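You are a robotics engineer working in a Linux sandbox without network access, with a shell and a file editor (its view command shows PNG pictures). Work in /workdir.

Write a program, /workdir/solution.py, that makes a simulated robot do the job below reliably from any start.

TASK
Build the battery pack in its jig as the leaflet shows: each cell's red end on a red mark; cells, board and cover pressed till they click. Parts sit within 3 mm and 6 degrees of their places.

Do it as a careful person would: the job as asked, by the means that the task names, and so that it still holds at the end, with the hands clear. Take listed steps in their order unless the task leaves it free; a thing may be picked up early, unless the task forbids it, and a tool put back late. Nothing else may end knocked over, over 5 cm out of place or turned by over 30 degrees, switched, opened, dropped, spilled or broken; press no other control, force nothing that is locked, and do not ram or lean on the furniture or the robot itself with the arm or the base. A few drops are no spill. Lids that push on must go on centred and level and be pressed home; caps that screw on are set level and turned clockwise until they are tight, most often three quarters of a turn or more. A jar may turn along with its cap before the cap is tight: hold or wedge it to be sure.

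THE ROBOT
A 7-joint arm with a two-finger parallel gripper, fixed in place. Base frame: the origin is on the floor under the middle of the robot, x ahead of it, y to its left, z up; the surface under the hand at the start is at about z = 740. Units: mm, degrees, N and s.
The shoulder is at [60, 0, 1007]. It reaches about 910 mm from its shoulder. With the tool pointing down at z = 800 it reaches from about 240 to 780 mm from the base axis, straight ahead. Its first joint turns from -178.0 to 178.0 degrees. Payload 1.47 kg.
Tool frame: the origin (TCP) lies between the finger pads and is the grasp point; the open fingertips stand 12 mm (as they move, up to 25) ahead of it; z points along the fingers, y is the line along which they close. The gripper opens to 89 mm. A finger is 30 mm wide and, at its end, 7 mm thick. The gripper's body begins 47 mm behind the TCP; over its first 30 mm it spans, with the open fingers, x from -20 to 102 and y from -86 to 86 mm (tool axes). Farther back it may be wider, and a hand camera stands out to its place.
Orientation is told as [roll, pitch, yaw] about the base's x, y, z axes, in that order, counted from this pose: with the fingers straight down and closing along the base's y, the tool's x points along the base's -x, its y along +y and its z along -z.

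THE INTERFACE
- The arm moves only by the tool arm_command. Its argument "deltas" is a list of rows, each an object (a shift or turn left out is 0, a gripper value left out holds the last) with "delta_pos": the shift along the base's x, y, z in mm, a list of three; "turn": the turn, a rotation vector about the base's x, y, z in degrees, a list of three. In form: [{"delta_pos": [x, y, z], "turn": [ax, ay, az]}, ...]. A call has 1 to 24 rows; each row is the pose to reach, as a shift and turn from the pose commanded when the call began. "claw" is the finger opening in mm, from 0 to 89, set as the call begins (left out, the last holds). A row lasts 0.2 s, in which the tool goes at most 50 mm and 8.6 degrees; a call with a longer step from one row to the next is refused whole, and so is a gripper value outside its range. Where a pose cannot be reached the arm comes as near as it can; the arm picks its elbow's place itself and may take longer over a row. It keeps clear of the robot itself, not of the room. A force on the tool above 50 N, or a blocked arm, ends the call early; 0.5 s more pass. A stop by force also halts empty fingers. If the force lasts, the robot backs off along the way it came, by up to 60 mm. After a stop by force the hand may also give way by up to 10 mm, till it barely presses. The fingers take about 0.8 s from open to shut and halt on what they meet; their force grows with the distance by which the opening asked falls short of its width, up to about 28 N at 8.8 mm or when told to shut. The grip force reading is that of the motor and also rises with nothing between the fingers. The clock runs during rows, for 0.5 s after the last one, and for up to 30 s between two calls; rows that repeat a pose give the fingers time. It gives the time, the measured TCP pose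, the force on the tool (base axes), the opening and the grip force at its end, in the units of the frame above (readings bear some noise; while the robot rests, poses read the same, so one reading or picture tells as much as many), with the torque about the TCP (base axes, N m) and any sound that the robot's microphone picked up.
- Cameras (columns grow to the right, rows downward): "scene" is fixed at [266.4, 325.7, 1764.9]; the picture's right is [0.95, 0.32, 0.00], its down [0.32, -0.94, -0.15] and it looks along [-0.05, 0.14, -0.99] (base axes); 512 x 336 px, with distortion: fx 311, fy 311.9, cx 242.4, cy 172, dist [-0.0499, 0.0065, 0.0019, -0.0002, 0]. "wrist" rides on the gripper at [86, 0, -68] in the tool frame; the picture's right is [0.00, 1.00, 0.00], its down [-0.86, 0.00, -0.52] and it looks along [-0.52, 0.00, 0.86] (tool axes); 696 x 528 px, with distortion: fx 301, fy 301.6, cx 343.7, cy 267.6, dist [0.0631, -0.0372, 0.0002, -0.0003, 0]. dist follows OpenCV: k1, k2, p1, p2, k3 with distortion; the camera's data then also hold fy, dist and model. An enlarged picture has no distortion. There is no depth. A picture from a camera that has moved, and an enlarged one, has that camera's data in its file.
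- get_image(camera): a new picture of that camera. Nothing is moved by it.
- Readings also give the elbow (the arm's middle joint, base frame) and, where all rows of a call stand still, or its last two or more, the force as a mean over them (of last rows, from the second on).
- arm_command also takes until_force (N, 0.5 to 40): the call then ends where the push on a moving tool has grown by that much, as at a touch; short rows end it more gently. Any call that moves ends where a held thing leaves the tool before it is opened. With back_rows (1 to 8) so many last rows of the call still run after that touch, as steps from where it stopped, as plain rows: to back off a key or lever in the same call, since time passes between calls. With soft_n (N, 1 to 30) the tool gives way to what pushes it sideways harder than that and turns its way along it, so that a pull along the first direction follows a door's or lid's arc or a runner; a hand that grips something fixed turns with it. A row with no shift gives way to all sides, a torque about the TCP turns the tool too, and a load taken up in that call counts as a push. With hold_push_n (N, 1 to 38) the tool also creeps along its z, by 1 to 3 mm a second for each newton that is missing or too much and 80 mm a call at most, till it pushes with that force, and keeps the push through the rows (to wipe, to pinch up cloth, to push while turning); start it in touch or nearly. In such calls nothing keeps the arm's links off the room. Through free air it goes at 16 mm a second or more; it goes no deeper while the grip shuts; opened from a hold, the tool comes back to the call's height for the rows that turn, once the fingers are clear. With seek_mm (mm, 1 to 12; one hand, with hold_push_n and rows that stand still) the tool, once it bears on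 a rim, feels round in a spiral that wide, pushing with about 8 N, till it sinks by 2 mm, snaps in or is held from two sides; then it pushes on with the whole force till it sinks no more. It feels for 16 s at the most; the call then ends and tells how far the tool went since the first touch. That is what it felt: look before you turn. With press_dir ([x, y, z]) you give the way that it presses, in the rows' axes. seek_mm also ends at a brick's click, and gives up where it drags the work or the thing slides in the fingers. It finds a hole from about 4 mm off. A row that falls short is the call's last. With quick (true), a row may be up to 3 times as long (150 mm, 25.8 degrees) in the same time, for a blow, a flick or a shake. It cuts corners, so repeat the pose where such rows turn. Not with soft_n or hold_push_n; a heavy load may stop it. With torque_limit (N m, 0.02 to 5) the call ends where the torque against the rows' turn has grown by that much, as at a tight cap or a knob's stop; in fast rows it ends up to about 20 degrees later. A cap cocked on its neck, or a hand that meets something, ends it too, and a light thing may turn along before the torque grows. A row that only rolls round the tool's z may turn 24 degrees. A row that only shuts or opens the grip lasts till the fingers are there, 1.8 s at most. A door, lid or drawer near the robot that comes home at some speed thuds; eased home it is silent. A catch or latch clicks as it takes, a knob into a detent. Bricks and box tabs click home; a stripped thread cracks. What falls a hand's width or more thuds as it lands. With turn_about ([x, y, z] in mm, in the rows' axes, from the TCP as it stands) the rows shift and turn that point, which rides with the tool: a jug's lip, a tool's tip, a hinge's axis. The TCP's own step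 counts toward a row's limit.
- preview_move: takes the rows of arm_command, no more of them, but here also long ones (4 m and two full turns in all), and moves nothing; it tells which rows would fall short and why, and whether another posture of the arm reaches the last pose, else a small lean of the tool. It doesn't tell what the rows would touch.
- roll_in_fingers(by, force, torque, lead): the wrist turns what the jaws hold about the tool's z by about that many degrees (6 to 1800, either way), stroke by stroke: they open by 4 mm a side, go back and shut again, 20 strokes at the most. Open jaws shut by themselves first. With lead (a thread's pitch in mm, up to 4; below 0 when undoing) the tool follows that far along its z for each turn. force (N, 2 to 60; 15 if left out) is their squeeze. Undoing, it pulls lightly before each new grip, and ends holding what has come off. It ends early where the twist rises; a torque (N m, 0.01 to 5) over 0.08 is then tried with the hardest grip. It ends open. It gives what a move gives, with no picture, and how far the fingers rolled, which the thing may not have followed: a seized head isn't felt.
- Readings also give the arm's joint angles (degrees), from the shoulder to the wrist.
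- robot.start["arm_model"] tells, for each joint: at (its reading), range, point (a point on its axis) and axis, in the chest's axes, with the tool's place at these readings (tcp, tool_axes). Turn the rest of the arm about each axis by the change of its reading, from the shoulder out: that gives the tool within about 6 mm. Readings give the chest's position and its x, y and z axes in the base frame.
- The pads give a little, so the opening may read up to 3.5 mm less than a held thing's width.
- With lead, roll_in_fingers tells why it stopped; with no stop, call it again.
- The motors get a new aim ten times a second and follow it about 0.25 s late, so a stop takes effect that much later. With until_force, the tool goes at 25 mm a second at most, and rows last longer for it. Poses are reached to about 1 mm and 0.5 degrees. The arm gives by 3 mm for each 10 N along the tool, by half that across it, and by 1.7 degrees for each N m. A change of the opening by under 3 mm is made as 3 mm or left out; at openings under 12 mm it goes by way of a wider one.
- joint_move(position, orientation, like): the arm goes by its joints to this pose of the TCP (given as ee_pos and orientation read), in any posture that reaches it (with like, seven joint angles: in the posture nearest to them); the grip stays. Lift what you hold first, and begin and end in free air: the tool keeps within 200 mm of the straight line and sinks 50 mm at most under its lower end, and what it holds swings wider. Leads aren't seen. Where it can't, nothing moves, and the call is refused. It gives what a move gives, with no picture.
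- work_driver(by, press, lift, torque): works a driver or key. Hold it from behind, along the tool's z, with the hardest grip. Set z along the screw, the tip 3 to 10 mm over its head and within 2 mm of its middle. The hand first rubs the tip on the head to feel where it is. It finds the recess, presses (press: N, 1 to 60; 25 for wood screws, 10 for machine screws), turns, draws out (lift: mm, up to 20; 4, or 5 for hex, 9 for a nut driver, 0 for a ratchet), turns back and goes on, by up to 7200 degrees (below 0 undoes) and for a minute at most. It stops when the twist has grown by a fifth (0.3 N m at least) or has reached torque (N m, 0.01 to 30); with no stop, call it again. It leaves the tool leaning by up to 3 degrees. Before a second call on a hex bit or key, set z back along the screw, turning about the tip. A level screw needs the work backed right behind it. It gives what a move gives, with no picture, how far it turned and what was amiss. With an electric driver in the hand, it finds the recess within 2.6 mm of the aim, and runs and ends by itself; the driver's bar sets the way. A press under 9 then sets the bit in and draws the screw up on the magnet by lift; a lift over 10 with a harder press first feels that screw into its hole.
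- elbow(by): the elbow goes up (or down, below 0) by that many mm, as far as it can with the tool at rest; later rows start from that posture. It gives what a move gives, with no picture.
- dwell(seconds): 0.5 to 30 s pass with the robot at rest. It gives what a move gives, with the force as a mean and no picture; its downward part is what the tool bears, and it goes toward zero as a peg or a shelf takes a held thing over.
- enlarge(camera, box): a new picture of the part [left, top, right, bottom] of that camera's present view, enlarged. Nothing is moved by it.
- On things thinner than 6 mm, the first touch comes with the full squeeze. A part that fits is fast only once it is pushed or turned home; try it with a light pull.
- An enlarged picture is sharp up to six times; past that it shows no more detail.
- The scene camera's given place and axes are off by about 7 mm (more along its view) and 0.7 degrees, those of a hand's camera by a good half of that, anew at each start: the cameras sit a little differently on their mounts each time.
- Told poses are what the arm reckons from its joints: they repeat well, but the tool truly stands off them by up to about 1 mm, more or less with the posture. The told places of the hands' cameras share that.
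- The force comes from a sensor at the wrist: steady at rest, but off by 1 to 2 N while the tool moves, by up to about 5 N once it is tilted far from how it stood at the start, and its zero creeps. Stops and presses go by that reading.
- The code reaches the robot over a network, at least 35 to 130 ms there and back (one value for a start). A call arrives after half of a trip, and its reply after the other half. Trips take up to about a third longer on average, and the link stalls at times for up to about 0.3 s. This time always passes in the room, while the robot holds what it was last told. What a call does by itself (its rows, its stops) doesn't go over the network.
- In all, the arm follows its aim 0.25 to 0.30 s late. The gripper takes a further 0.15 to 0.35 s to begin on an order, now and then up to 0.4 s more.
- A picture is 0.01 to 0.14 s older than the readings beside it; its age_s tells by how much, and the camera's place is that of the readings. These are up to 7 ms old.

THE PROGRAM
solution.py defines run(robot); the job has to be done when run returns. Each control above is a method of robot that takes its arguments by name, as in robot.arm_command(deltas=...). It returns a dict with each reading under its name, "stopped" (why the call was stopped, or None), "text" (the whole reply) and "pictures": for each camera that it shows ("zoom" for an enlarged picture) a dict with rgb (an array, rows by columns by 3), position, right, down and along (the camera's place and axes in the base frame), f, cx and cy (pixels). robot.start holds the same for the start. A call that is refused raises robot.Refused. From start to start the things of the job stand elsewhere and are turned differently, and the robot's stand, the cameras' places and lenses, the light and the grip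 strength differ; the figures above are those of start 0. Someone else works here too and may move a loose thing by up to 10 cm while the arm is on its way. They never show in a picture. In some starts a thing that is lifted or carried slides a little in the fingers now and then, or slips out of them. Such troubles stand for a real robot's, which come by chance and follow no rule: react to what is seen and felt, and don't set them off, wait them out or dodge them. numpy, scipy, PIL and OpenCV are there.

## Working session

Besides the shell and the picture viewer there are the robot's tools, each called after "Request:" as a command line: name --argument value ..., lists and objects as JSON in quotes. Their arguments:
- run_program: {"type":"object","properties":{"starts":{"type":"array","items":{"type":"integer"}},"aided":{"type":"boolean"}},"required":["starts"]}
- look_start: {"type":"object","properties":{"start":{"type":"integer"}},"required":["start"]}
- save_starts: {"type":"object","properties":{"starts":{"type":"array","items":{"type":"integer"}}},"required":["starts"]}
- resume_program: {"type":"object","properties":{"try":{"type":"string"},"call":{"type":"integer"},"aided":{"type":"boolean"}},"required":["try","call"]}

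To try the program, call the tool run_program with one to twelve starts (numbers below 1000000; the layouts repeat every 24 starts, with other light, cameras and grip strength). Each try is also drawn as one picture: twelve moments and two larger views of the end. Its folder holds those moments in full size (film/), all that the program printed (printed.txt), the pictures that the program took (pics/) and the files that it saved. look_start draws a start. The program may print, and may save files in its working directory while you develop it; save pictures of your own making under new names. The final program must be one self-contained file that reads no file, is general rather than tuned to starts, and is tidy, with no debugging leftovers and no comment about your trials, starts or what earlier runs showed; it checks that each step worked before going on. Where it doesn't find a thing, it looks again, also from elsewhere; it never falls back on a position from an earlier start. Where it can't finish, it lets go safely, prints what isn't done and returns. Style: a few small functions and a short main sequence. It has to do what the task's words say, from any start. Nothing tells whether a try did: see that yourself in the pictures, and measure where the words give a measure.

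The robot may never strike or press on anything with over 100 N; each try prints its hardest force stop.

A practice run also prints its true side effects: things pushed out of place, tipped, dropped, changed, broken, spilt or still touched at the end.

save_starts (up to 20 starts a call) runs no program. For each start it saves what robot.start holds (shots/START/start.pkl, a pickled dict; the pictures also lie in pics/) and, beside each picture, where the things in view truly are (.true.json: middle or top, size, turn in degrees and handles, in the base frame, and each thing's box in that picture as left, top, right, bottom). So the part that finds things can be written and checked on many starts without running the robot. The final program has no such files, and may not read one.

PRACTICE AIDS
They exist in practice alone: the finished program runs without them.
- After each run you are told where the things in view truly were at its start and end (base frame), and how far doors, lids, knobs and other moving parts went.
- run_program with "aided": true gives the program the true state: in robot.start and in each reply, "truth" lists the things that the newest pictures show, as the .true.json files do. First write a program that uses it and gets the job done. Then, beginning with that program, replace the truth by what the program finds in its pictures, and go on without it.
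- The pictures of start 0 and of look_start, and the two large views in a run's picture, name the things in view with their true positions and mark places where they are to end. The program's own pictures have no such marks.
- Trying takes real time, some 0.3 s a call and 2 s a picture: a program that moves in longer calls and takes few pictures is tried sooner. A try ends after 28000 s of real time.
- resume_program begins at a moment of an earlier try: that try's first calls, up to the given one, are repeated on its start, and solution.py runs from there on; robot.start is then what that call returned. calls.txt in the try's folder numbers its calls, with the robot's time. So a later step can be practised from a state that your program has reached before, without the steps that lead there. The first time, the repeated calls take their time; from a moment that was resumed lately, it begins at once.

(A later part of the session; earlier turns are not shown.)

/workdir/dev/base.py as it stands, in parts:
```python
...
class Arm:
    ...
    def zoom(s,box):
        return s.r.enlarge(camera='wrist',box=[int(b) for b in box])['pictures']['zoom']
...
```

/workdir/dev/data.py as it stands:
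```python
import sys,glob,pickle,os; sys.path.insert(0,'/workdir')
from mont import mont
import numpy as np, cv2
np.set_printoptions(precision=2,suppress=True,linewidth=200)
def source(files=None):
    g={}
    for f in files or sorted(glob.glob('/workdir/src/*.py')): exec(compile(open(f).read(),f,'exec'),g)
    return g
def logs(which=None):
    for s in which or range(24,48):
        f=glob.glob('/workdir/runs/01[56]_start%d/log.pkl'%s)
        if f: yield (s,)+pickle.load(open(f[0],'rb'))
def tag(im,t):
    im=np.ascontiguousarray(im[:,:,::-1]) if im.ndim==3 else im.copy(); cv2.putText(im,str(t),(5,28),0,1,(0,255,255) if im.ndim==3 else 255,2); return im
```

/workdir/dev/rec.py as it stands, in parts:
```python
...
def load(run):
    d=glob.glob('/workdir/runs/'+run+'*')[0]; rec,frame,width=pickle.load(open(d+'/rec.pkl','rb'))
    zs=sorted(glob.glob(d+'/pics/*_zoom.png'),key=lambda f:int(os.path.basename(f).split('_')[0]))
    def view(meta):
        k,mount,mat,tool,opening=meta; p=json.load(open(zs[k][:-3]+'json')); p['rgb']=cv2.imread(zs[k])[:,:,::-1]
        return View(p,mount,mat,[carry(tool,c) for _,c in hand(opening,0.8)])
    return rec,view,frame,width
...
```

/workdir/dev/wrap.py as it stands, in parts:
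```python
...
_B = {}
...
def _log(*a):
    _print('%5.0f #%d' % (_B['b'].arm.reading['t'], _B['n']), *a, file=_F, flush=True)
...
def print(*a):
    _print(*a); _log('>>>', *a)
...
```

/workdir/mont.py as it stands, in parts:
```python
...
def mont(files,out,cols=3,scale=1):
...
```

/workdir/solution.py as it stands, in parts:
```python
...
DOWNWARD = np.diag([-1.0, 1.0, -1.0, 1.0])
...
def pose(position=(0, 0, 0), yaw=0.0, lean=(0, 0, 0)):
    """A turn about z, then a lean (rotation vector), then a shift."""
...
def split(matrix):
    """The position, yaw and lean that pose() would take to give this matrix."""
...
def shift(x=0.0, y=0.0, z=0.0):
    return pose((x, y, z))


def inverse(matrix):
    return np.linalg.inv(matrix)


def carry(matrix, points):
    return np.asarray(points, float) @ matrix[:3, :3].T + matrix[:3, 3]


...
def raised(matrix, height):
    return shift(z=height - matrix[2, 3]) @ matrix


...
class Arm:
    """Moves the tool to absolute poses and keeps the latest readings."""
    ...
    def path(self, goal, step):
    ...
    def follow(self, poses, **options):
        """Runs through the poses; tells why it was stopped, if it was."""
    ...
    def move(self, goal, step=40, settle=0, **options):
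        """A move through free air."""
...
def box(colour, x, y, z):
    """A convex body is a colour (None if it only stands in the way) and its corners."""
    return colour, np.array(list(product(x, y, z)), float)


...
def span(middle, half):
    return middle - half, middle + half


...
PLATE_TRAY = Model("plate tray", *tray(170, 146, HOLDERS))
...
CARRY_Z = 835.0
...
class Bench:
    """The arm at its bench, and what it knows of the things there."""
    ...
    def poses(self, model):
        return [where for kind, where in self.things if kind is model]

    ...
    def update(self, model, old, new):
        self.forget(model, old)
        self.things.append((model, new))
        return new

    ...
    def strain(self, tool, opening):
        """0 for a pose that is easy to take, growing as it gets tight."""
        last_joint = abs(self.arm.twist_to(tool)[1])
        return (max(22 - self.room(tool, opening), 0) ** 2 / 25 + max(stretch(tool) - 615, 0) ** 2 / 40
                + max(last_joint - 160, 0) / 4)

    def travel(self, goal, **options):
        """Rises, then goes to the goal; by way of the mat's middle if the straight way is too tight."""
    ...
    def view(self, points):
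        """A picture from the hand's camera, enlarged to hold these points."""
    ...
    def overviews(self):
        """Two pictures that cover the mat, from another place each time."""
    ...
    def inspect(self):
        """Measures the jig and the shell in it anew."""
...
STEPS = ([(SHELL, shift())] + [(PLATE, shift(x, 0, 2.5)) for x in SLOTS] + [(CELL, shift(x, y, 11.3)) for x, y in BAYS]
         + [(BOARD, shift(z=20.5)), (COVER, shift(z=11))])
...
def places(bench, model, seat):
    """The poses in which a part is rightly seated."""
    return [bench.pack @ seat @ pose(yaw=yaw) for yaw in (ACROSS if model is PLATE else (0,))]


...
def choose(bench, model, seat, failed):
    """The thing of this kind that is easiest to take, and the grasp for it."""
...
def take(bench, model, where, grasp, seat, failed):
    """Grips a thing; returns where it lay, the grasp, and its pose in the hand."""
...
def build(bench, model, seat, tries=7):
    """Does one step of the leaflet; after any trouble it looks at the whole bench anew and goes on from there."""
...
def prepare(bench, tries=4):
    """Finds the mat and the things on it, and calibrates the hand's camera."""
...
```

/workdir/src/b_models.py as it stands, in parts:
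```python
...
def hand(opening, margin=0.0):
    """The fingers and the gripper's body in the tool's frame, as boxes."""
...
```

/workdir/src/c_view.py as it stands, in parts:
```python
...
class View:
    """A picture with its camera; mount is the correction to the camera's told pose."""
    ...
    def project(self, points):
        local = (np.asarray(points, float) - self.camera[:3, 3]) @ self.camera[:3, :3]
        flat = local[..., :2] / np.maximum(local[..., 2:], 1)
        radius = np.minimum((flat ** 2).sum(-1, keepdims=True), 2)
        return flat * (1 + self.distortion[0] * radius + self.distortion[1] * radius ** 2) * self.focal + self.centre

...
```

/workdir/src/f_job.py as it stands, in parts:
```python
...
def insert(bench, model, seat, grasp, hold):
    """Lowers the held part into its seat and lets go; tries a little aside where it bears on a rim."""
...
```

View /workdir/pics/a.png

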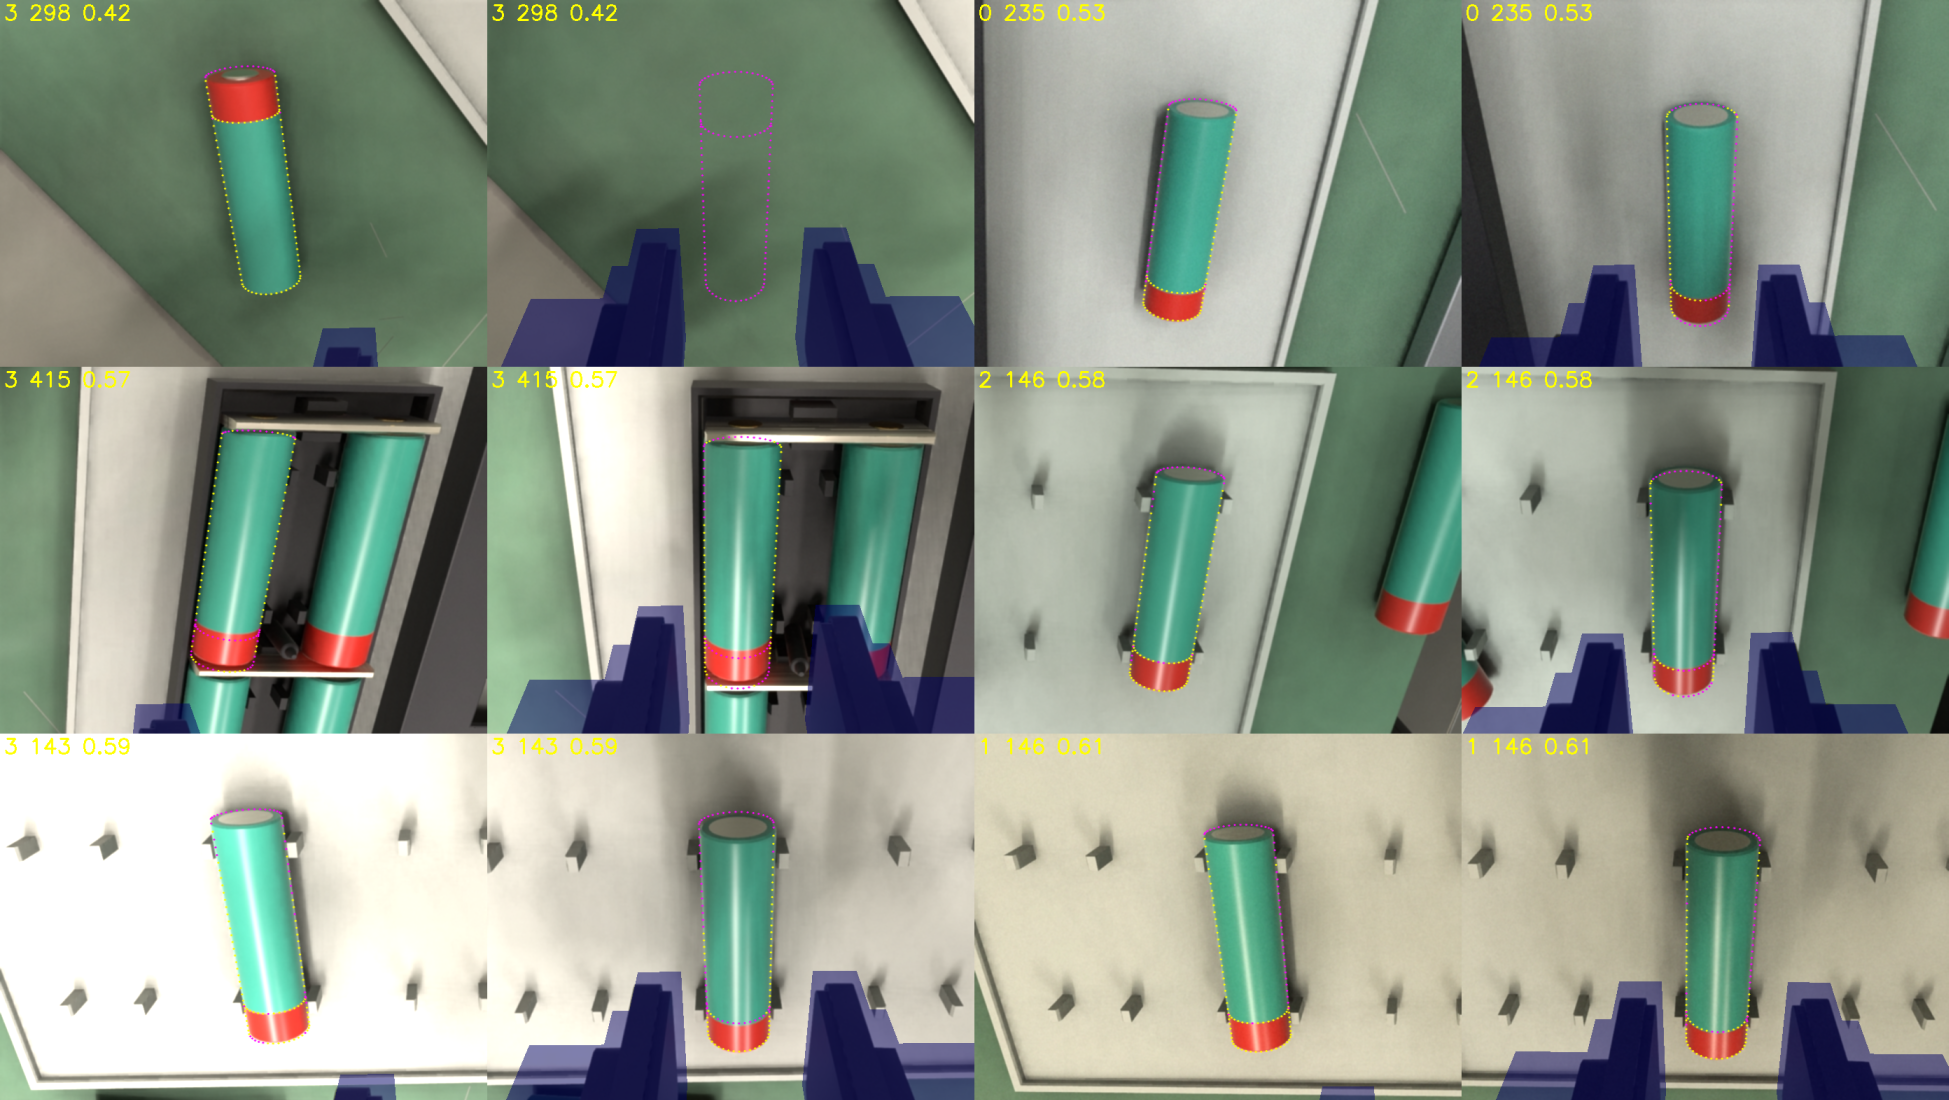

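```bash
cd /workdir; ls runs/023_start13/pics/*zoom.png | sed 's/.*\///;s/_zoom.png//' | tr '\n' ' '; python - <<'E'
import cv2,numpy as np,glob
fs=sorted(glob.glob('runs/023_start13/pics/*zoom.png'))
import pickle
rec,_,_=pickle.load(open('runs/023_start13/rec.pkl','rb'))
ks={}
for r in rec:
    for v in r['views']: ks.setdefault(r['n'],set()).add(v[0])
print({n:k for n,k in ks.items() if 44<n<100})
a=[cv2.imread(fs[max(ks[n])]) for n in (55,57,87,46)]
print(a[1].shape)
a=[cv2.resize(i,(696,528)) for i in a]
cv2.imwrite('pics/a.png',np.vstack([np.hstack(a[:2]),np.hstack(a[2:])]))
E
```

```text
008 010 013 015 018 020 023 025 028 030 033 040 048 051 053 056 065 067 070 072 076 080 082 089 095 103 106 108 110 114 116 118 121 124 128 130 137 142 148 154 161 164 166 168 175 180 188 190 192 195 198 200 202 205 208 211 214 217 219 221 224 227 229 231 234 237 239 241 244 247 249 252 254 256 258 262 264 266 269 271 273 276 279 282 284 287 290 292 294 297 299 301 {46: {14, 15}, 55: {16, 17}, 57: {18}, 59: {19}, 62: {20}, 67: {21, 22}, 73: {23}, 78: {24}, 85: {25}, 87: {26}, 91: {27, 28}, 96: {29, 30}, 98: {31}}
(524, 696, 3)
```

View /workdir/pics/a.png

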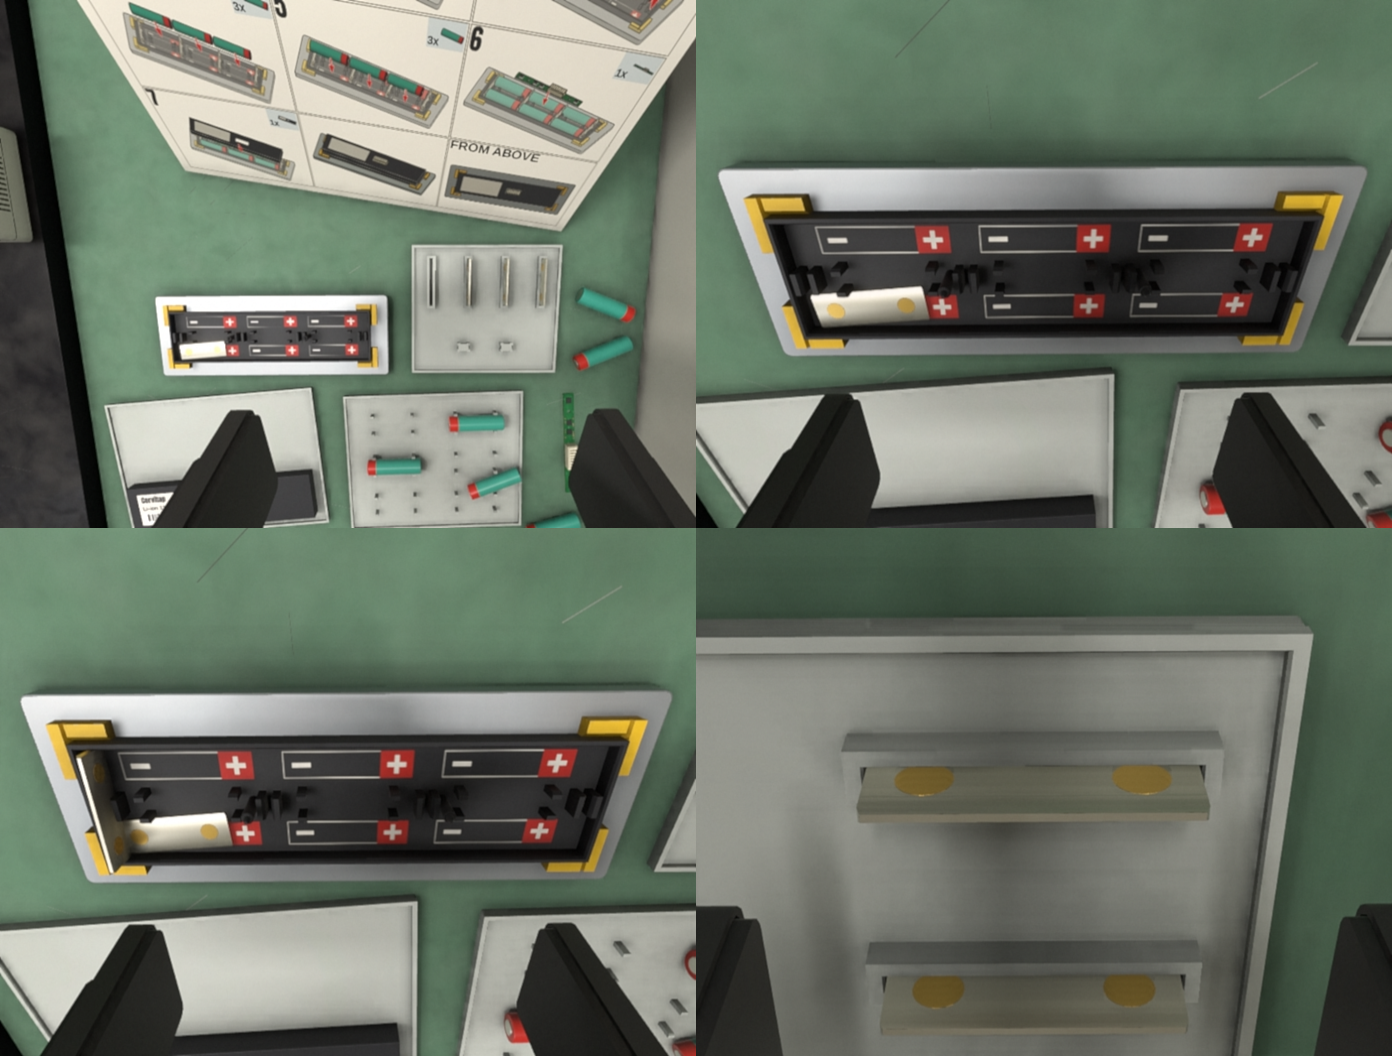

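```bash
cd /workdir; python - <<'E'
import json,glob
f=sorted(glob.glob('shots/*/pics/*wrist.true.json'))[0]
d=json.load(open(f)); d=d if isinstance(d,list) else d.get('things',d)
for t in d:
    if 'plate' in str(t)[:60]: print(t)
E
grep -h -B3 "HEARD/STOP.*left the tool" runs/02[123]*/log.txt | cut -c1-110 | grep -E "took|HEARD|hold"; ls dev; sed -n 1,60p dev/t_cal.py | cut -c1-220
```

```text
{'name': 'contact plate', 'centre': [293.0, 648.0, 753.0], 'size': [2.0, 51.0, 17.0], 'yaw': 2.0, 'tilt': 0, 'foot_top_z': [744.0, 761.0], 'box': [518, 370, 532, 378]}
  237 #149   took cell w 18.0 cost 0.0 direct [ 0.   0.  21.5  0.   0.   0. ] dev [0.1 0.  0.6] room 66 stretc
  237 #150    HEARD/STOP None stopped in row 4: the held thing left the tool; the commanded pose is now the me
  455 #285   took board w 12.0 cost 0.0 direct [14.   0.  28.5  0.   0.   0. ] dev [-0.4  0.   0.3] room 67 st
  456 #287    HEARD/STOP None stopped in row 6: the held thing left the tool; the commanded pose is now the me
  339 #226   took cell w 18.0 cost 1.2 direct [-1.5  0.  23.3  0.  -8.   0. ] dev [-0.5  0.  -0.1] room 48 str
  339 #227    HEARD/STOP None stopped in row 5: the held thing left the tool; the commanded pose is now the me
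   83 #49   took contact plate w 51.1 cost 0.0 direct [ 0.   0.  30.3  0.   0.   0. ] dev [-0.   0.   0.1] roo
   84 #51    HEARD/STOP None stopped in row 10: the held thing left the tool; the commanded pose is now the me
  310 #200   took cell w 18.0 cost 3.0 direct [ -7.    0.   24.6   0.  -16.    0. ] dev [ 0.1  0.  -0. ] room 
  310 #201    HEARD/STOP None stopped in row 5: the held thing left the tool; the commanded pose is now the me
  420 #267   took cell w 64.8 cost 10.3 STAGE [ -0.    8.1  20.4 -23.   -0.  -90. ] dev [-0.   0.   0.3] room 
  421 #269    HEARD/STOP None stopped in row 18: the held thing left the tool; the commanded pose is now the m
  369 #234   took cell w 18.4 cost 0.0 direct [ 0.   0.  21.5  0.   0.   0. ] dev [0.4 0.  0.6] room 67 stretc
  369 #235    HEARD/STOP None stopped in row 5: the held thing left the tool; the commanded pose is now the me
  514 #316   took cell w 18.4 cost 7.5 direct [-12.2  -4.   25.    8.5 -23.1  -1.8] dev [ 0.5  0.  -0.1] room 
  514 #317    HEARD/STOP None stopped in row 5: the held thing left the tool; the commanded pose is now the me
  627 #384   took cover w 57.3 cost 1.5 direct [  0.   0.  26.   0.   0. 180.] dev [ 0.1  0.  -0.1] room 62 st
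  627 #385    HEARD/STOP None stopped in row 5: the held thing left the tool; the commanded pose is now the me
base.py
base2.py
bench.py
cal.pkl
cal1.py
collect.py
data.py
grid.py
h0.npy
rec.py
showlog.py
sum.py
t_cal.py
t_cell.py
t_cls.py
t_near.py
t_plan.py
t_res.py
t_show.py
t_sur.py
truths.py
wrap.py
import sys,time; sys.path.insert(0,'/workdir/dev')
from data import *
globals().update(source())
def toolof(r):
    T=shift(*r['ee_pos']); T[:3,:3]=Rotation.from_euler('xyz',r['orientation'],degrees=True).as_matrix(); return T@DOWNWARD
def mk(e,mount=np.eye(4),mat=MAT):
    T=toolof(e[1]); return View(e[0],mount,mat,[carry(T,c) for _,c in hand(e[1]['gripper_width'],0.8)])
def matof(L):
    v=View(L['over'][0]); return np.median(np.log(v.rgb+4)[v.mat_pixels()],axis=0)
def draw(v,items,reach=1):
    im=np.clip(v.rgb*1.3,0,255).astype(np.uint8); im[v.hidden>0]//=2; im[v.hidden>0,2]+=50
    for model,where in items:
        P,n,f,sc=edges(v,model,where,reach); px=v.project(carry(where,P))
        for p,q in zip(px,f):
            ok=np.isfinite(q).all() and np.linalg.norm(p-q)<2
            cv2.circle(im,tuple(np.int32(p*16)),14,(255,255,0) if ok else (255,0,255),-1,16,4)
    return im
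def tr(T,name,dz=0): return [pose(np.array(t['centre'])+[0,0,dz],t['yaw']) for t in T if t['name']==name]
def err(a,b): d=inverse(b)@a; p,y,l=split(d); return np.r_[p,l[:2],y]
if __name__=='__main__':
    out={};ims=[]
    for s,L,T,b,w in logs():
        t0=time.time(); mat=matof(L); ov=[mk(L[k],mat=mat) for k in('over','back')]
        bench,width=find_mat(View(L['wide'][0]))
        f=search(ov,SHELL,bench@shift(-width/2,240,4),(width/2,260)); t1=time.time()
        S=f[0][1]; sights=[];q=[]
        for k in range(4):
            v=mk(L['cal%d'%k],mat=mat); g=search([v],PRINT,S,(16,16),(-3,3),1.0)[0][1]
            wh,sh=fit([v],PRINT,g,(5,5,5,1,1,2)); sights.append((v,wh)); q.append(sh)
        mount,S2,rms=calibrate(sights,S); out[s]=(mat,mount,S2,bench,width)
        print(s,'%.2f %.2f'%(f[0][0],f[1][0]),np.array(q),'rms %.2f'%rms,np.r_[mount[:3,3],rotation_between(np.eye(4),mount)],'err',err(S2,tr(T,'battery shell',-12)[0])[[0,1,2,5]],'w %.0f yaw %.1f t %.1f %.1f'%(width,spl
        if s in(24,35): ims+=[tag(draw(v,[(PRINT,wh)]),s) for v,wh in sights[1:]]
    pickle.dump(out,open('/workdir/dev/cal.pkl','wb')); mont(ims,'/workdir/pics/a.png',3,0.95)
```

```bash
cd /workdir; cat > dev/drop.py <<'E'

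# ============ drop experiment
def run(robot):
    global _F
    _F = open('log.txt', 'w')
    bench = Bench(Arm(robot)); arm = bench.arm; out = dict(views=[], drops=[])
    rng = np.random.default_rng(int(abs(robot.start['ee_pos'][0] * 100)))
    def shot(tag, v):
        out['views'].append((tag, v.meta, [t for t in arm.robot.get_image(camera='scene')['truth'] if 0] ))
    def truth():
        r = arm.robot.get_image(camera='wrist'); return [t for t in r['truth'] if t['name'] == 'contact plate']
    prepare(bench); build(bench, *STEPS[0]); bench.inspect()
    for k, frac in enumerate((1, 0, rng.uniform(.3, .9), 0)):
        try:
            model, seat = STEPS[1 + (k + int(rng.integers(0, 4))) % 4]
            where, grasp = choose(bench, model, seat, [])
            where, grasp, hold = take(bench, model, where, grasp, seat, [])
            bench.mistaken.append((model, where))
            place = min(places(bench, model, seat), key=lambda at: bench.strain(at @ inverse(hold), 60))
            if frac == 0:
                arm.move(raised(arm.aim, CARRY_Z - 5), 15)
                arm.follow([raised(arm.aim, CARRY_Z + 4 * j) for j in range(4)], claw=62)
            else:
                arm.move(raised(arm.aim, CARRY_Z), 15)
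                P = arm.path(raised(place @ inverse(hold), CARRY_Z), 30); n = int(len(P) * frac)
                arm.follow(P[:max(n - 2, 1)]); arm.follow(P[max(n - 2, 1):n + 2] or [arm.aim], claw=62)
            arm.robot.dwell(seconds=1.5)
        except Trouble as e: print('T', e)
    for _ in range(3):
        for v in bench.overviews(): out['views'].append(('over', v.meta))
        T = truth()
    out['truth'] = T
    bench.inspect(); out['views'].append(('inspect', (_B['k'], bench.mount, bench.mat, arm.tool, arm.opening)))
    for i, t in enumerate(T):
        c = np.array(t['centre']); _log('TRUE', np.round(carry(inverse(bench.frame), c)), 'pack', np.round(carry(inverse(bench.pack), c)), 'tray', np.round(carry(inverse(bench.poses(PLATE_TRAY)[0]), c)), t['yaw'], t['tilt'], t['size'], t['foot_top_z'])
        if t['tilt'] < 10 and abs(c[2] - 753) < 1: continue
        for h, yaw in ((130, 0), (130, 180), (75, 0), (75, 90), (75, 180), (75, 270)):
            look = pose(c + [0, 0, h], split(bench.frame)[1] + yaw) @ DOWNWARD
            if bench.strain(look, 62) < 1:
                try:
                    bench.travel(look, claw=62)
                    out['views'].append((i, bench.view(carry(shift(*c), box(None, span(0, 50), span(0, 50), (0,))[1])).meta))
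                except Trouble as e: print('T', e)
    out.update(frame=bench.frame, width=bench.width, pack=bench.pack, things=[(m.name, w) for m, w in bench.things])
    _pickle.dump(out, open('drop.pkl', 'wb'))
E
cat src/*.py dev/wrap.py dev/drop.py > solution.py; python -c "import solution"
```

```text
(no output)
```

Request:
run_program --starts '[18,19,20,21,22,23,30,35]' --aided true

```text
start 18: the program ran to its end; ended at 204 s after 132 calls; force stops 0; side effects: none; picture: runs/024_start18/film.png
truly, at the start (base frame, mm): battery jig middle [495.0, 40.0, 749.0], turned -90.0 degrees; battery shell middle [374.0, 121.0, 756.0], turned -89.0 degrees; contact plate middle [566.0, -155.0, 753.0], turned -94.0 degrees; contact plate middle [563.0, -197.0, 753.0], turned -94.0 degrees; contact plate middle [560.0, -239.0, 753.0], turned -94.0 degrees; contact plate middle [557.0, -281.0, 753.0], turned -94.0 degrees; protection board middle [493.0, -347.0, 746.0], turned -1.0 degrees; battery cover middle [286.0, 119.0, 751.0], turned -89.0 degrees; lithium cell middle [646.0, -359.0, 749.0], turned -15.0 degrees; lithium cell middle [371.0, -308.0, 749.0], turned 73.0 degrees; lithium cell middle [275.0, -328.0, 749.0], turned 160.0 degrees; lithium cell middle [396.0, -96.0, 753.0], turned -90.0 degrees; lithium cell middle [334.0, -193.0, 753.0], turned -17.0 degrees; plate tray middle [530.0, -216.0, 746.0], turned -94.0 degrees; cell tray middle [344.0, -146.0, 747.0], turned -90.0 degrees; battery leaflet middle [767.0, 12.0, 873.0], turned -77.0 degrees
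truly, at the end (base frame, mm): battery jig middle [495.0, 40.0, 749.0], turned -90.0 degrees; battery shell middle [495.0, 40.0, 764.0], turned -90.0 degrees; contact plate middle [483.0, 69.0, 767.0], turned -86.0 degrees; contact plate middle [563.0, -197.0, 753.0], turned -94.0 degrees; contact plate middle [467.0, -131.0, 748.0], turned -11.0 degrees; contact plate middle [557.0, -281.0, 753.0], turned -94.0 degrees; protection board middle [493.0, -347.0, 746.0], turned -1.0 degrees; battery cover middle [286.0, 119.0, 751.0], turned -89.0 degrees; lithium cell middle [219.0, -196.0, 749.0], turned -81.0 degrees; lithium cell middle [371.0, -308.0, 749.0], turned 73.0 degrees; lithium cell middle [275.0, -328.0, 749.0], turned 160.0 degrees; lithium cell middle [396.0, -96.0, 753.0], turned -90.0 degrees; lithium cell middle [334.0, -193.0, 753.0], turned -17.0 degrees; plate tray middle [530.0, -216.0, 746.0], turned -94.0 degrees; cell tray middle [344.0, -146.0, 747.0], turned -90.0 degrees; shell tray middle [330.0, 120.0, 743.0], turned -89.0 degrees
truly, parts that move: print key slides from 0 (shut) to 2 (open) mm: -0 at the start, -0 to -0 on the way, -0 at the end

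start 19: the program ran to its end; ended at 206 s after 134 calls; force stops 0; side effects: none; picture: runs/024_start19/film.png
truly, at the start (base frame, mm): battery jig middle [502.0, -38.0, 749.0], turned -94.0 degrees; battery shell middle [374.0, -35.0, 756.0], turned -90.0 degrees; contact plate middle [554.0, -292.0, 753.0], turned -90.0 degrees; contact plate middle [554.0, -334.0, 753.0], turned -90.0 degrees; contact plate middle [554.0, -376.0, 753.0], turned -90.0 degrees; contact plate middle [554.0, -418.0, 753.0], turned -90.0 degrees; protection board middle [451.0, -391.0, 753.0], turned -55.0 degrees; battery cover middle [286.0, -35.0, 751.0], turned -90.0 degrees; lithium cell middle [278.0, -255.0, 753.0], turned -90.0 degrees; lithium cell middle [316.0, -473.0, 749.0], turned 152.0 degrees; lithium cell middle [330.0, -255.0, 753.0], turned 90.0 degrees; lithium cell middle [218.0, -201.0, 749.0], turned -90.0 degrees; lithium cell middle [324.0, -187.0, 749.0], turned 179.0 degrees; lithium cell middle [484.0, -232.0, 749.0], turned 179.0 degrees; cell tray middle [330.0, -305.0, 747.0], turned -90.0 degrees; plate tray middle [522.0, -355.0, 746.0], turned -90.0 degrees
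truly, at the end (base frame, mm): battery jig middle [502.0, -38.0, 749.0], turned -94.0 degrees; battery shell middle [502.0, -38.0, 764.0], turned -93.0 degrees; contact plate middle [503.0, -40.0, 760.0], turned 10.0 degrees; contact plate middle [554.0, -334.0, 753.0], turned -90.0 degrees; contact plate middle [510.0, -189.0, 741.0], turned -111.0 degrees; contact plate middle [554.0, -417.0, 753.0], turned -90.0 degrees; protection board middle [451.0, -391.0, 753.0], turned -55.0 degrees; battery cover middle [286.0, -35.0, 751.0], turned -90.0 degrees; lithium cell middle [278.0, -255.0, 753.0], turned -90.0 degrees; lithium cell middle [316.0, -473.0, 749.0], turned 152.0 degrees; lithium cell middle [330.0, -255.0, 753.0], turned 90.0 degrees; lithium cell middle [218.0, -201.0, 749.0], turned -90.0 degrees; lithium cell middle [324.0, -187.0, 749.0], turned 179.0 degrees; lithium cell middle [484.0, -232.0, 749.0], turned 179.0 degrees; plate tray middle [522.0, -355.0, 746.0], turned -90.0 degrees; cell tray middle [330.0, -305.0, 747.0], turned -90.0 degrees
truly, parts that move: print key slides from 0 (shut) to 2 (open) mm: -0 at the start, -0 to -0 on the way, -0 at the end

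start 20: the program ran to its end; ended at 188 s after 126 calls; force stops 0; side effects: none; picture: runs/024_start20/film.png
truly, at the start (base frame, mm): battery jig middle [60.0, 545.0, 749.0], turned 0.0 degrees; battery shell middle [-16.0, 404.0, 756.0], turned -2.0 degrees; contact plate middle [267.0, 668.0, 753.0], turned -11.0 degrees; contact plate middle [308.0, 660.0, 753.0], turned -11.0 degrees; contact plate middle [349.0, 652.0, 753.0], turned -11.0 degrees; contact plate middle [391.0, 643.0, 753.0], turned -11.0 degrees; protection board middle [421.0, 408.0, 746.0], turned -36.0 degrees; battery cover middle [-19.0, 316.0, 751.0], turned -2.0 degrees; lithium cell middle [213.0, 380.0, 753.0], turned 179.0 degrees; lithium cell middle [384.0, 310.0, 749.0], turned -102.0 degrees; lithium cell middle [131.0, 677.0, 749.0], turned 137.0 degrees; lithium cell middle [459.0, 619.0, 749.0], turned -101.0 degrees; lithium cell middle [196.0, 267.0, 749.0], turned -176.0 degrees; lithium cell middle [11.0, 650.0, 749.0], turned -58.0 degrees; cell tray middle [255.0, 380.0, 747.0], turned 0.0 degrees; shell tray middle [-18.0, 360.0, 743.0], turned -2.0 degrees
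truly, at the end (base frame, mm): battery jig middle [60.0, 545.0, 749.0], turned 0.0 degrees; battery shell middle [60.0, 545.0, 764.0], turned 0.0 degrees; contact plate middle [267.0, 670.0, 753.0], turned -11.0 degrees; contact plate middle [310.0, 661.0, 753.0], turned -11.0 degrees; contact plate middle [111.0, 561.0, 756.0], turned -103.0 degrees; contact plate middle [296.0, 663.0, 748.0], turned -11.0 degrees; protection board middle [421.0, 408.0, 746.0], turned -36.0 degrees; battery cover middle [-19.0, 316.0, 751.0], turned -2.0 degrees; lithium cell middle [213.0, 380.0, 753.0], turned 179.0 degrees; lithium cell middle [384.0, 310.0, 749.0], turned -102.0 degrees; lithium cell middle [131.0, 677.0, 749.0], turned 137.0 degrees; lithium cell middle [459.0, 619.0, 749.0], turned -101.0 degrees; lithium cell middle [196.0, 267.0, 749.0], turned -176.0 degrees; lithium cell middle [11.0, 650.0, 749.0], turned -58.0 degrees; plate tray middle [323.0, 626.0, 746.0], turned -11.0 degrees; cell tray middle [255.0, 380.0, 747.0], turned 0.0 degrees
truly, parts that move: print key slides from 0 (shut) to 2 (open) mm: -0 at the start, -0 to -0 on the way, -0 at the end
Trouble: a move was stopped: stopped in row 3: the held thing left the tool; the commanded pose is now the measured one

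start 21: the program ran to its end; ended at 217 s after 140 calls; force stops 0; side effects: none; picture: runs/024_start21/film.png
truly, at the start (base frame, mm): battery jig middle [37.0, 612.0, 749.0], turned -7.0 degrees; battery shell middle [-15.0, 474.0, 756.0], turned 0.0 degrees; contact plate middle [236.0, 669.0, 753.0], turned 3.0 degrees; contact plate middle [278.0, 671.0, 753.0], turned 3.0 degrees; contact plate middle [320.0, 673.0, 753.0], turned 3.0 degrees; contact plate middle [362.0, 675.0, 753.0], turned 3.0 degrees; protection board middle [417.0, 614.0, 751.0], turned 7.0 degrees; battery cover middle [-15.0, 386.0, 751.0], turned 0.0 degrees; lithium cell middle [-69.0, 330.0, 749.0], turned -5.0 degrees; lithium cell middle [423.0, 492.0, 749.0], turned -172.0 degrees; lithium cell middle [404.0, 432.0, 749.0], turned -33.0 degrees; lithium cell middle [416.0, 682.0, 749.0], turned 96.0 degrees; lithium cell middle [394.0, 336.0, 749.0], turned -60.0 degrees; lithium cell middle [254.0, 447.0, 753.0], turned 48.0 degrees; shell tray middle [-15.0, 430.0, 743.0], turned 0.0 degrees; cell tray middle [255.0, 430.0, 747.0], turned 0.0 degrees
truly, at the end (base frame, mm): battery jig middle [37.0, 612.0, 749.0], turned -7.0 degrees; battery shell middle [37.0, 612.0, 764.0], turned -7.0 degrees; contact plate middle [15.0, 556.0, 749.0], turned -97.0 degrees; contact plate middle [277.0, 670.0, 753.0], turned 3.0 degrees; contact plate middle [199.0, 638.0, 741.0], turned -85.0 degrees; contact plate middle [361.0, 674.0, 753.0], turned 3.0 degrees; protection board middle [417.0, 614.0, 751.0], turned 7.0 degrees; battery cover middle [-15.0, 386.0, 751.0], turned 0.0 degrees; lithium cell middle [-69.0, 330.0, 749.0], turned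 -5.0 degrees; lithium cell middle [423.0, 492.0, 749.0], turned -172.0 degrees; lithium cell middle [404.0, 432.0, 749.0], turned -33.0 degrees; lithium cell middle [416.0, 682.0, 749.0], turned 96.0 degrees; lithium cell middle [394.0, 336.0, 749.0], turned -60.0 degrees; lithium cell middle [254.0, 447.0, 753.0], turned 48.0 degrees; plate tray middle [300.0, 639.0, 746.0], turned 3.0 degrees; cell tray middle [255.0, 430.0, 747.0], turned 0.0 degrees
truly, parts that move: print key slides from 0 (shut) to 2 (open) mm: -0 at the start, -0 to -0 on the way, -0 at the end

start 22: the program ran to its end; ended at 203 s after 129 calls; force stops 0; side effects: none; picture: runs/024_start22/film.png
truly, at the start (base frame, mm): battery jig middle [508.0, -62.0, 749.0], turned 92.0 degrees; battery shell middle [377.0, 27.0, 756.0], turned -88.0 degrees; contact plate middle [565.0, -239.0, 753.0], turned -88.0 degrees; contact plate middle [566.0, -281.0, 753.0], turned -88.0 degrees; contact plate middle [568.0, -323.0, 753.0], turned -88.0 degrees; contact plate middle [569.0, -365.0, 753.0], turned -88.0 degrees; protection board middle [493.0, -305.0, 758.0], turned -88.0 degrees; battery cover middle [289.0, 25.0, 751.0], turned -88.0 degrees; lithium cell middle [280.0, -206.0, 753.0], turned -87.0 degrees; lithium cell middle [356.0, -417.0, 749.0], turned 20.0 degrees; lithium cell middle [593.0, -148.0, 749.0], turned -92.0 degrees; lithium cell middle [306.0, -301.0, 753.0], turned -14.0 degrees; lithium cell middle [384.0, -200.0, 753.0], turned -87.0 degrees; lithium cell middle [384.0, -388.0, 749.0], turned -180.0 degrees; cell tray middle [335.0, -253.0, 747.0], turned -87.0 degrees; plate tray middle [535.0, -303.0, 746.0], turned -88.0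 degrees
truly, at the end (base frame, mm): battery jig middle [508.0, -62.0, 749.0], turned 92.0 degrees; battery shell middle [508.0, -62.0, 764.0], turned -88.0 degrees; contact plate middle [508.0, -35.0, 765.0], turned -88.0 degrees; contact plate middle [566.0, -281.0, 753.0], turned -88.0 degrees; contact plate middle [538.0, -205.0, 741.0], turned 94.0 degrees; contact plate middle [570.0, -365.0, 753.0], turned -88.0 degrees; protection board middle [493.0, -305.0, 758.0], turned -88.0 degrees; battery cover middle [289.0, 25.0, 751.0], turned -88.0 degrees; lithium cell middle [280.0, -206.0, 753.0], turned -87.0 degrees; lithium cell middle [356.0, -417.0, 749.0], turned 20.0 degrees; lithium cell middle [593.0, -148.0, 749.0], turned -92.0 degrees; lithium cell middle [306.0, -301.0, 753.0], turned -14.0 degrees; lithium cell middle [384.0, -200.0, 753.0], turned -87.0 degrees; lithium cell middle [384.0, -388.0, 749.0], turned -180.0 degrees; plate tray middle [535.0, -303.0, 746.0], turned -88.0 degrees; cell tray middle [335.0, -253.0, 747.0], turned -87.0 degrees
truly, parts that move: print key slides from 0 (shut) to 2 (open) mm: -0 at the start, -0 to -0 on the way, -0 at the end

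start 23: the program ran to its end; ended at 310 s after 199 calls; force stops 0; side effects: none; picture: runs/024_start23/film.png
truly, at the start (base frame, mm): battery jig middle [346.0, 477.0, 749.0], turned -44.0 degrees; battery shell middle [254.0, 417.0, 756.0], turned -45.0 degrees; contact plate middle [563.0, 362.0, 753.0], turned -45.0 degrees; contact plate middle [592.0, 333.0, 753.0], turned -45.0 degrees; contact plate middle [622.0, 303.0, 753.0], turned -45.0 degrees; contact plate middle [652.0, 273.0, 753.0], turned -45.0 degrees; protection board middle [493.0, 386.0, 746.0], turned -142.0 degrees; battery cover middle [191.0, 354.0, 751.0], turned -45.0 degrees; lithium cell middle [344.0, 185.0, 753.0], turned -45.0 degrees; lithium cell middle [278.0, 236.0, 749.0], turned -152.0 degrees; lithium cell middle [381.0, 222.0, 753.0], turned 135.0 degrees; lithium cell middle [451.0, 151.0, 753.0], turned -45.0 degrees; lithium cell middle [751.0, 320.0, 749.0], turned 4.0 degrees; lithium cell middle [621.0, 126.0, 749.0], turned 53.0 degrees; shell tray middle [223.0, 385.0, 743.0], turned -45.0 degrees; print key middle [288.0, 726.0, 831.0], slid to -0.0 (shut 0.0, open 2.0)
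truly, at the end (base frame, mm): battery jig middle [346.0, 477.0, 749.0], turned -44.0 degrees; battery shell middle [345.0, 478.0, 764.0], turned -44.0 degrees; contact plate middle [460.0, 387.0, 741.0], turned -30.0 degrees; contact plate middle [594.0, 332.0, 753.0], turned -45.0 degrees; contact plate middle [464.0, 388.0, 744.0], turned 151.0 degrees; contact plate middle [653.0, 274.0, 753.0], turned -45.0 degrees; protection board middle [494.0, 385.0, 746.0], turned -141.0 degrees; battery cover middle [191.0, 354.0, 751.0], turned -45.0 degrees; lithium cell middle [344.0, 185.0, 753.0], turned -45.0 degrees; lithium cell middle [278.0, 236.0, 749.0], turned -152.0 degrees; lithium cell middle [381.0, 222.0, 753.0], turned 135.0 degrees; lithium cell middle [451.0, 151.0, 753.0], turned -45.0 degrees; lithium cell middle [751.0, 320.0, 749.0], turned 4.0 degrees; lithium cell middle [621.0, 126.0, 749.0], turned 53.0 degrees; plate tray middle [586.0, 296.0, 746.0], turned -45.0 degrees; cell tray middle [416.0, 186.0, 747.0], turned -45.0 degrees
truly, parts that move: print key slides from 0 (shut) to 2 (open) mm: -0 at the start, -0 to -0 on the way, -0 at the end

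start 30: the program ran to its end; ended at 212 s after 136 calls; force stops 0; side effects: none; picture: runs/024_start30/film.png
truly, at the start (base frame, mm): battery jig middle [3.0, 598.0, 749.0], turned 167.0 degrees; battery shell middle [-30.0, 436.0, 756.0], turned 1.0 degrees; contact plate middle [257.0, 638.0, 753.0], turned -2.0 degrees; contact plate middle [299.0, 636.0, 753.0], turned -2.0 degrees; contact plate middle [341.0, 635.0, 753.0], turned -2.0 degrees; contact plate middle [383.0, 634.0, 753.0], turned -2.0 degrees; protection board middle [188.0, 497.0, 746.0], turned 0.0 degrees; battery cover middle [-29.0, 348.0, 751.0], turned 1.0 degrees; lithium cell middle [306.0, 433.0, 753.0], turned -126.0 degrees; lithium cell middle [209.0, 364.0, 753.0], turned -103.0 degrees; lithium cell middle [425.0, 289.0, 749.0], turned -178.0 degrees; lithium cell middle [433.0, 434.0, 749.0], turned -48.0 degrees; lithium cell middle [431.0, 361.0, 749.0], turned 9.0 degrees; lithium cell middle [278.0, 265.0, 749.0], turned -6.0 degrees; shell tray middle [-29.0, 392.0, 743.0], turned 1.0 degrees; cell tray middle [255.0, 380.0, 747.0], turned 0.0 degrees
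truly, at the end (base frame, mm): battery jig middle [3.0, 598.0, 749.0], turned 167.0 degrees; battery shell middle [3.0, 598.0, 764.0], turned -13.0 degrees; contact plate middle [257.0, 638.0, 753.0], turned -2.0 degrees; contact plate middle [101.0, 579.0, 765.0], turned 139.0 degrees; contact plate middle [220.0, 606.0, 741.0], turned 174.0 degrees; contact plate middle [383.0, 635.0, 753.0], turned -1.0 degrees; protection board middle [188.0, 497.0, 746.0], turned 0.0 degrees; battery cover middle [-29.0, 348.0, 751.0], turned 1.0 degrees; lithium cell middle [306.0, 433.0, 753.0], turned -126.0 degrees; lithium cell middle [209.0, 364.0, 753.0], turned -103.0 degrees; lithium cell middle [425.0, 289.0, 749.0], turned -178.0 degrees; lithium cell middle [433.0, 434.0, 749.0], turned -48.0 degrees; lithium cell middle [431.0, 361.0, 749.0], turned 9.0 degrees; plate tray middle [319.0, 605.0, 746.0], turned -1.0 degrees; battery leaflet middle [166.0, 806.0, 873.0], turned -2.0 degrees; cell tray middle [255.0, 380.0, 747.0], turned 0.0 degrees
truly, parts that move: print key slides from 0 (shut) to 2 (open) mm: -0 at the start, -0 to -0 on the way, -0 at the end

start 35: the program ran to its end; ended at 327 s after 211 calls; force stops 0; side effects: none; picture: runs/024_start35/film.png
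truly, at the start (base frame, mm): battery jig middle [495.0, -60.0, 749.0], turned -90.0 degrees; battery shell middle [372.0, 29.0, 756.0], turned -92.0 degrees; contact plate middle [546.0, -255.0, 753.0], turned -83.0 degrees; contact plate middle [552.0, -297.0, 753.0], turned -83.0 degrees; contact plate middle [557.0, -339.0, 753.0], turned -83.0 degrees; contact plate middle [562.0, -380.0, 753.0], turned -83.0 degrees; protection board middle [472.0, -361.0, 757.0], turned 77.0 degrees; battery cover middle [284.0, 32.0, 751.0], turned -92.0 degrees; lithium cell middle [602.0, -144.0, 749.0], turned -36.0 degrees; lithium cell middle [233.0, -417.0, 749.0], turned 126.0 degrees; lithium cell middle [332.0, -130.0, 749.0], turned 13.0 degrees; lithium cell middle [330.0, -305.0, 753.0], turned -90.0 degrees; lithium cell middle [382.0, -205.0, 753.0], turned -90.0 degrees; lithium cell middle [335.0, -429.0, 749.0], turned -123.0 degrees; print key middle [617.0, 210.0, 831.0], slid to -0.0 (shut 0.0, open 2.0); shell tray middle [328.0, 30.0, 743.0], turned -92.0 degrees
truly, at the end (base frame, mm): battery jig middle [495.0, -60.0, 749.0], turned -90.0 degrees; battery shell middle [495.0, -60.0, 764.0], turned -90.0 degrees; contact plate middle [549.0, -256.0, 753.0], turned -83.0 degrees; contact plate middle [522.0, -207.0, 741.0], turned 94.0 degrees; contact plate middle [512.0, -25.0, 756.0], turned 0.0 degrees; protection board middle [473.0, -361.0, 757.0], turned 77.0 degrees; battery cover middle [284.0, 32.0, 751.0], turned -92.0 degrees; lithium cell middle [602.0, -144.0, 749.0], turned -36.0 degrees; lithium cell middle [233.0, -417.0, 749.0], turned 126.0 degrees; lithium cell middle [332.0, -130.0, 749.0], turned 13.0 degrees; lithium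 cell middle [330.0, -305.0, 753.0], turned -90.0 degrees; lithium cell middle [382.0, -205.0, 753.0], turned -90.0 degrees; lithium cell middle [335.0, -429.0, 749.0], turned -123.0 degrees; shell tray middle [328.0, 30.0, 743.0], turned -92.0 degrees; battery leaflet middle [754.0, -146.0, 873.0], turned -88.0 degrees; label printer middle [655.0, 238.0, 802.0], turned -90.0 degrees
truly, parts that move: print key slides from 0 (shut) to 2 (open) mm: -0 at the start, -0 to -0 on the way, -0 at the end
Trouble: a move was stopped: stopped in row 6: the held thing left the tool; the commanded pose is now the measured one
```

```bash
cd /workdir; grep -H TRUE runs/024*/log.txt | sed 's/runs.024_start//;s/.log.txt:.*TRUE//' | sed 's/  */ /g' | grep -v " 0 \[2.0, 51.0, 17.0\] \[744.0, 761.0\]"; cat > dev/dd.py <<'E'
import sys,json; sys.path.insert(0,'/workdir/dev')
from t_cal import *
def loadd(d):
    o=pickle.load(open(d+'/drop.pkl','rb'))
    zs=sorted(glob.glob(d+'/pics/*_zoom.png'),key=lambda f:int(os.path.basename(f).split('_')[0]))
    def view(meta):
        k,mount,mat,tool,opening=meta; p=json.load(open(zs[k][:-3]+'json')); p['rgb']=cv2.imread(zs[k])[:,:,::-1]
        return View(p,mount,mat,[carry(tool,c) for _,c in hand(opening,0.8)])
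    return o,view
RUNS=sorted(glob.glob('/workdir/runs/024_start*'))
if __name__=='__main__':
    ims=[]
    for d in RUNS:
        o,view=loadd(d)
        for i,t in enumerate(o['truth']):
            vs=[view(m) for k,m in o['views'] if k==i]
            for v in vs[:1]+vs[2:5]:
                c=v.project(t['centre']); s=np.linalg.norm(v.project(np.array(t['centre'])+v.camera[:3,0]*36)-c)
                ims.append(tag(cv2.resize(cv2.getRectSubPix(np.uint8(v.rgb),(int(2*s),int(2*s)),tuple(map(float,c))),(200,200)),'%s.%d'%(d[-2:],i)))
            ims+=[np.zeros((200,200,3),np.uint8)]*(-len(ims)%4)
    mont(ims,'/workdir/pics/a.png',8,1)
E
cd dev; python dd.py
```

```text
18 [-465. 288. 27.] pack [-29. -13. 15.] tray [-282. -69. 27.] -86.0 37 [2.0, 51.0, 17.0] [754.0, 781.0]
18 [-265. 272. 8.] pack [171. -29. -4.] tray [-81. -70. 8.] -11.0 90 [2.0, 51.0, 17.0] [747.0, 749.0]
19 [-494. 308. 20.] pack [1. 2. 8.] tray [-317. -18. 20.] 10.0 90 [2.0, 51.0, 17.0] [754.0, 766.0]
19 [-345. 313. 1.] pack [150. 17. -11.] tray [-168. -12. 1.] -111.0 90 [2.0, 51.0, 17.0] [740.0, 742.0]
19 [-117. 353. 13.] pack [375. 74. 1.] tray [60. 31. 13.] -90.0 5 [2.0, 51.0, 17.0] [744.0, 761.0]
20 [-182. 411. 13.] pack [251. 113. 1.] tray [-18. 31. 13.] -11.0 10 [2.0, 51.0, 17.0] [744.0, 761.0]
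20 [-381. 312. 16.] pack [52. 14. 5.] tray [-194. -106. 16.] -103.0 90 [2.0, 51.0, 17.0] [754.0, 757.0]
20 [-196. 413. 8.] pack [237. 115. -4.] tray [-32. 30. 8.] -11.0 112 [2.0, 51.0, 17.0] [744.0, 752.0]
21 [-480. 259. 9.] pack [-15. -58. -3.] tray [-290. -70. 9.] -97.0 93 [2.0, 51.0, 17.0] [740.0, 759.0]
21 [-296. 341. 1.] pack [158. 45. -11.] tray [-102. 3. 1.] -85.0 90 [2.0, 51.0, 17.0] [740.0, 742.0]
22 [-468. 307. 25.] pack [-28. 1. 13.] tray [-271. -18. 25.] -88.0 89 [2.0, 51.0, 17.0] [764.0, 767.0]
22 [-298. 335. 1.] pack [143. 24. -11.] tray [-100. 6. 1.] 94.0 90 [2.0, 51.0, 17.0] [740.0, 742.0]
23 [-338. 298. 1.] pack [145. 13. -11.] tray [-153. -23. 1.] -30.0 90 [2.0, 51.0, 17.0] [740.0, 742.0]
23 [-204. 351. 13.] pack [280. 67. 1.] tray [-20. 32. 13.] -45.0 11 [2.0, 51.0, 17.0] [744.0, 761.0]
23 [-336. 301. 4.] pack [148. 17. -8.] tray [-151. -20. 4.] 151.0 90 [2.0, 51.0, 17.0] [742.0, 745.0]
30 [-391. 331. 25.] pack [100. 4. 14.] tray [-217. -31. 25.] 139.0 90 [2.0, 51.0, 17.0] [764.0, 766.0]
30 [-272. 357. 1.] pack [210. 56. -11.] tray [-99. 0. 1.] 174.0 90 [2.0, 51.0, 17.0] [740.0, 742.0]
35 [-239. 342. 13.] pack [195. 55. 1.] tray [-62. 33. 13.] -83.0 11 [2.0, 51.0, 17.0] [744.0, 761.0]
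35 [-288. 315. 1.] pack [146. 28. -11.] tray [-114. 12. 1.] 94.0 90 [2.0, 51.0, 17.0] [740.0, 742.0]
35 [-470. 305. 16.] pack [-36. 16. 4.] tray [-296. 23. 16.] 0.0 90 [2.0, 51.0, 17.0] [754.0, 757.0]
```

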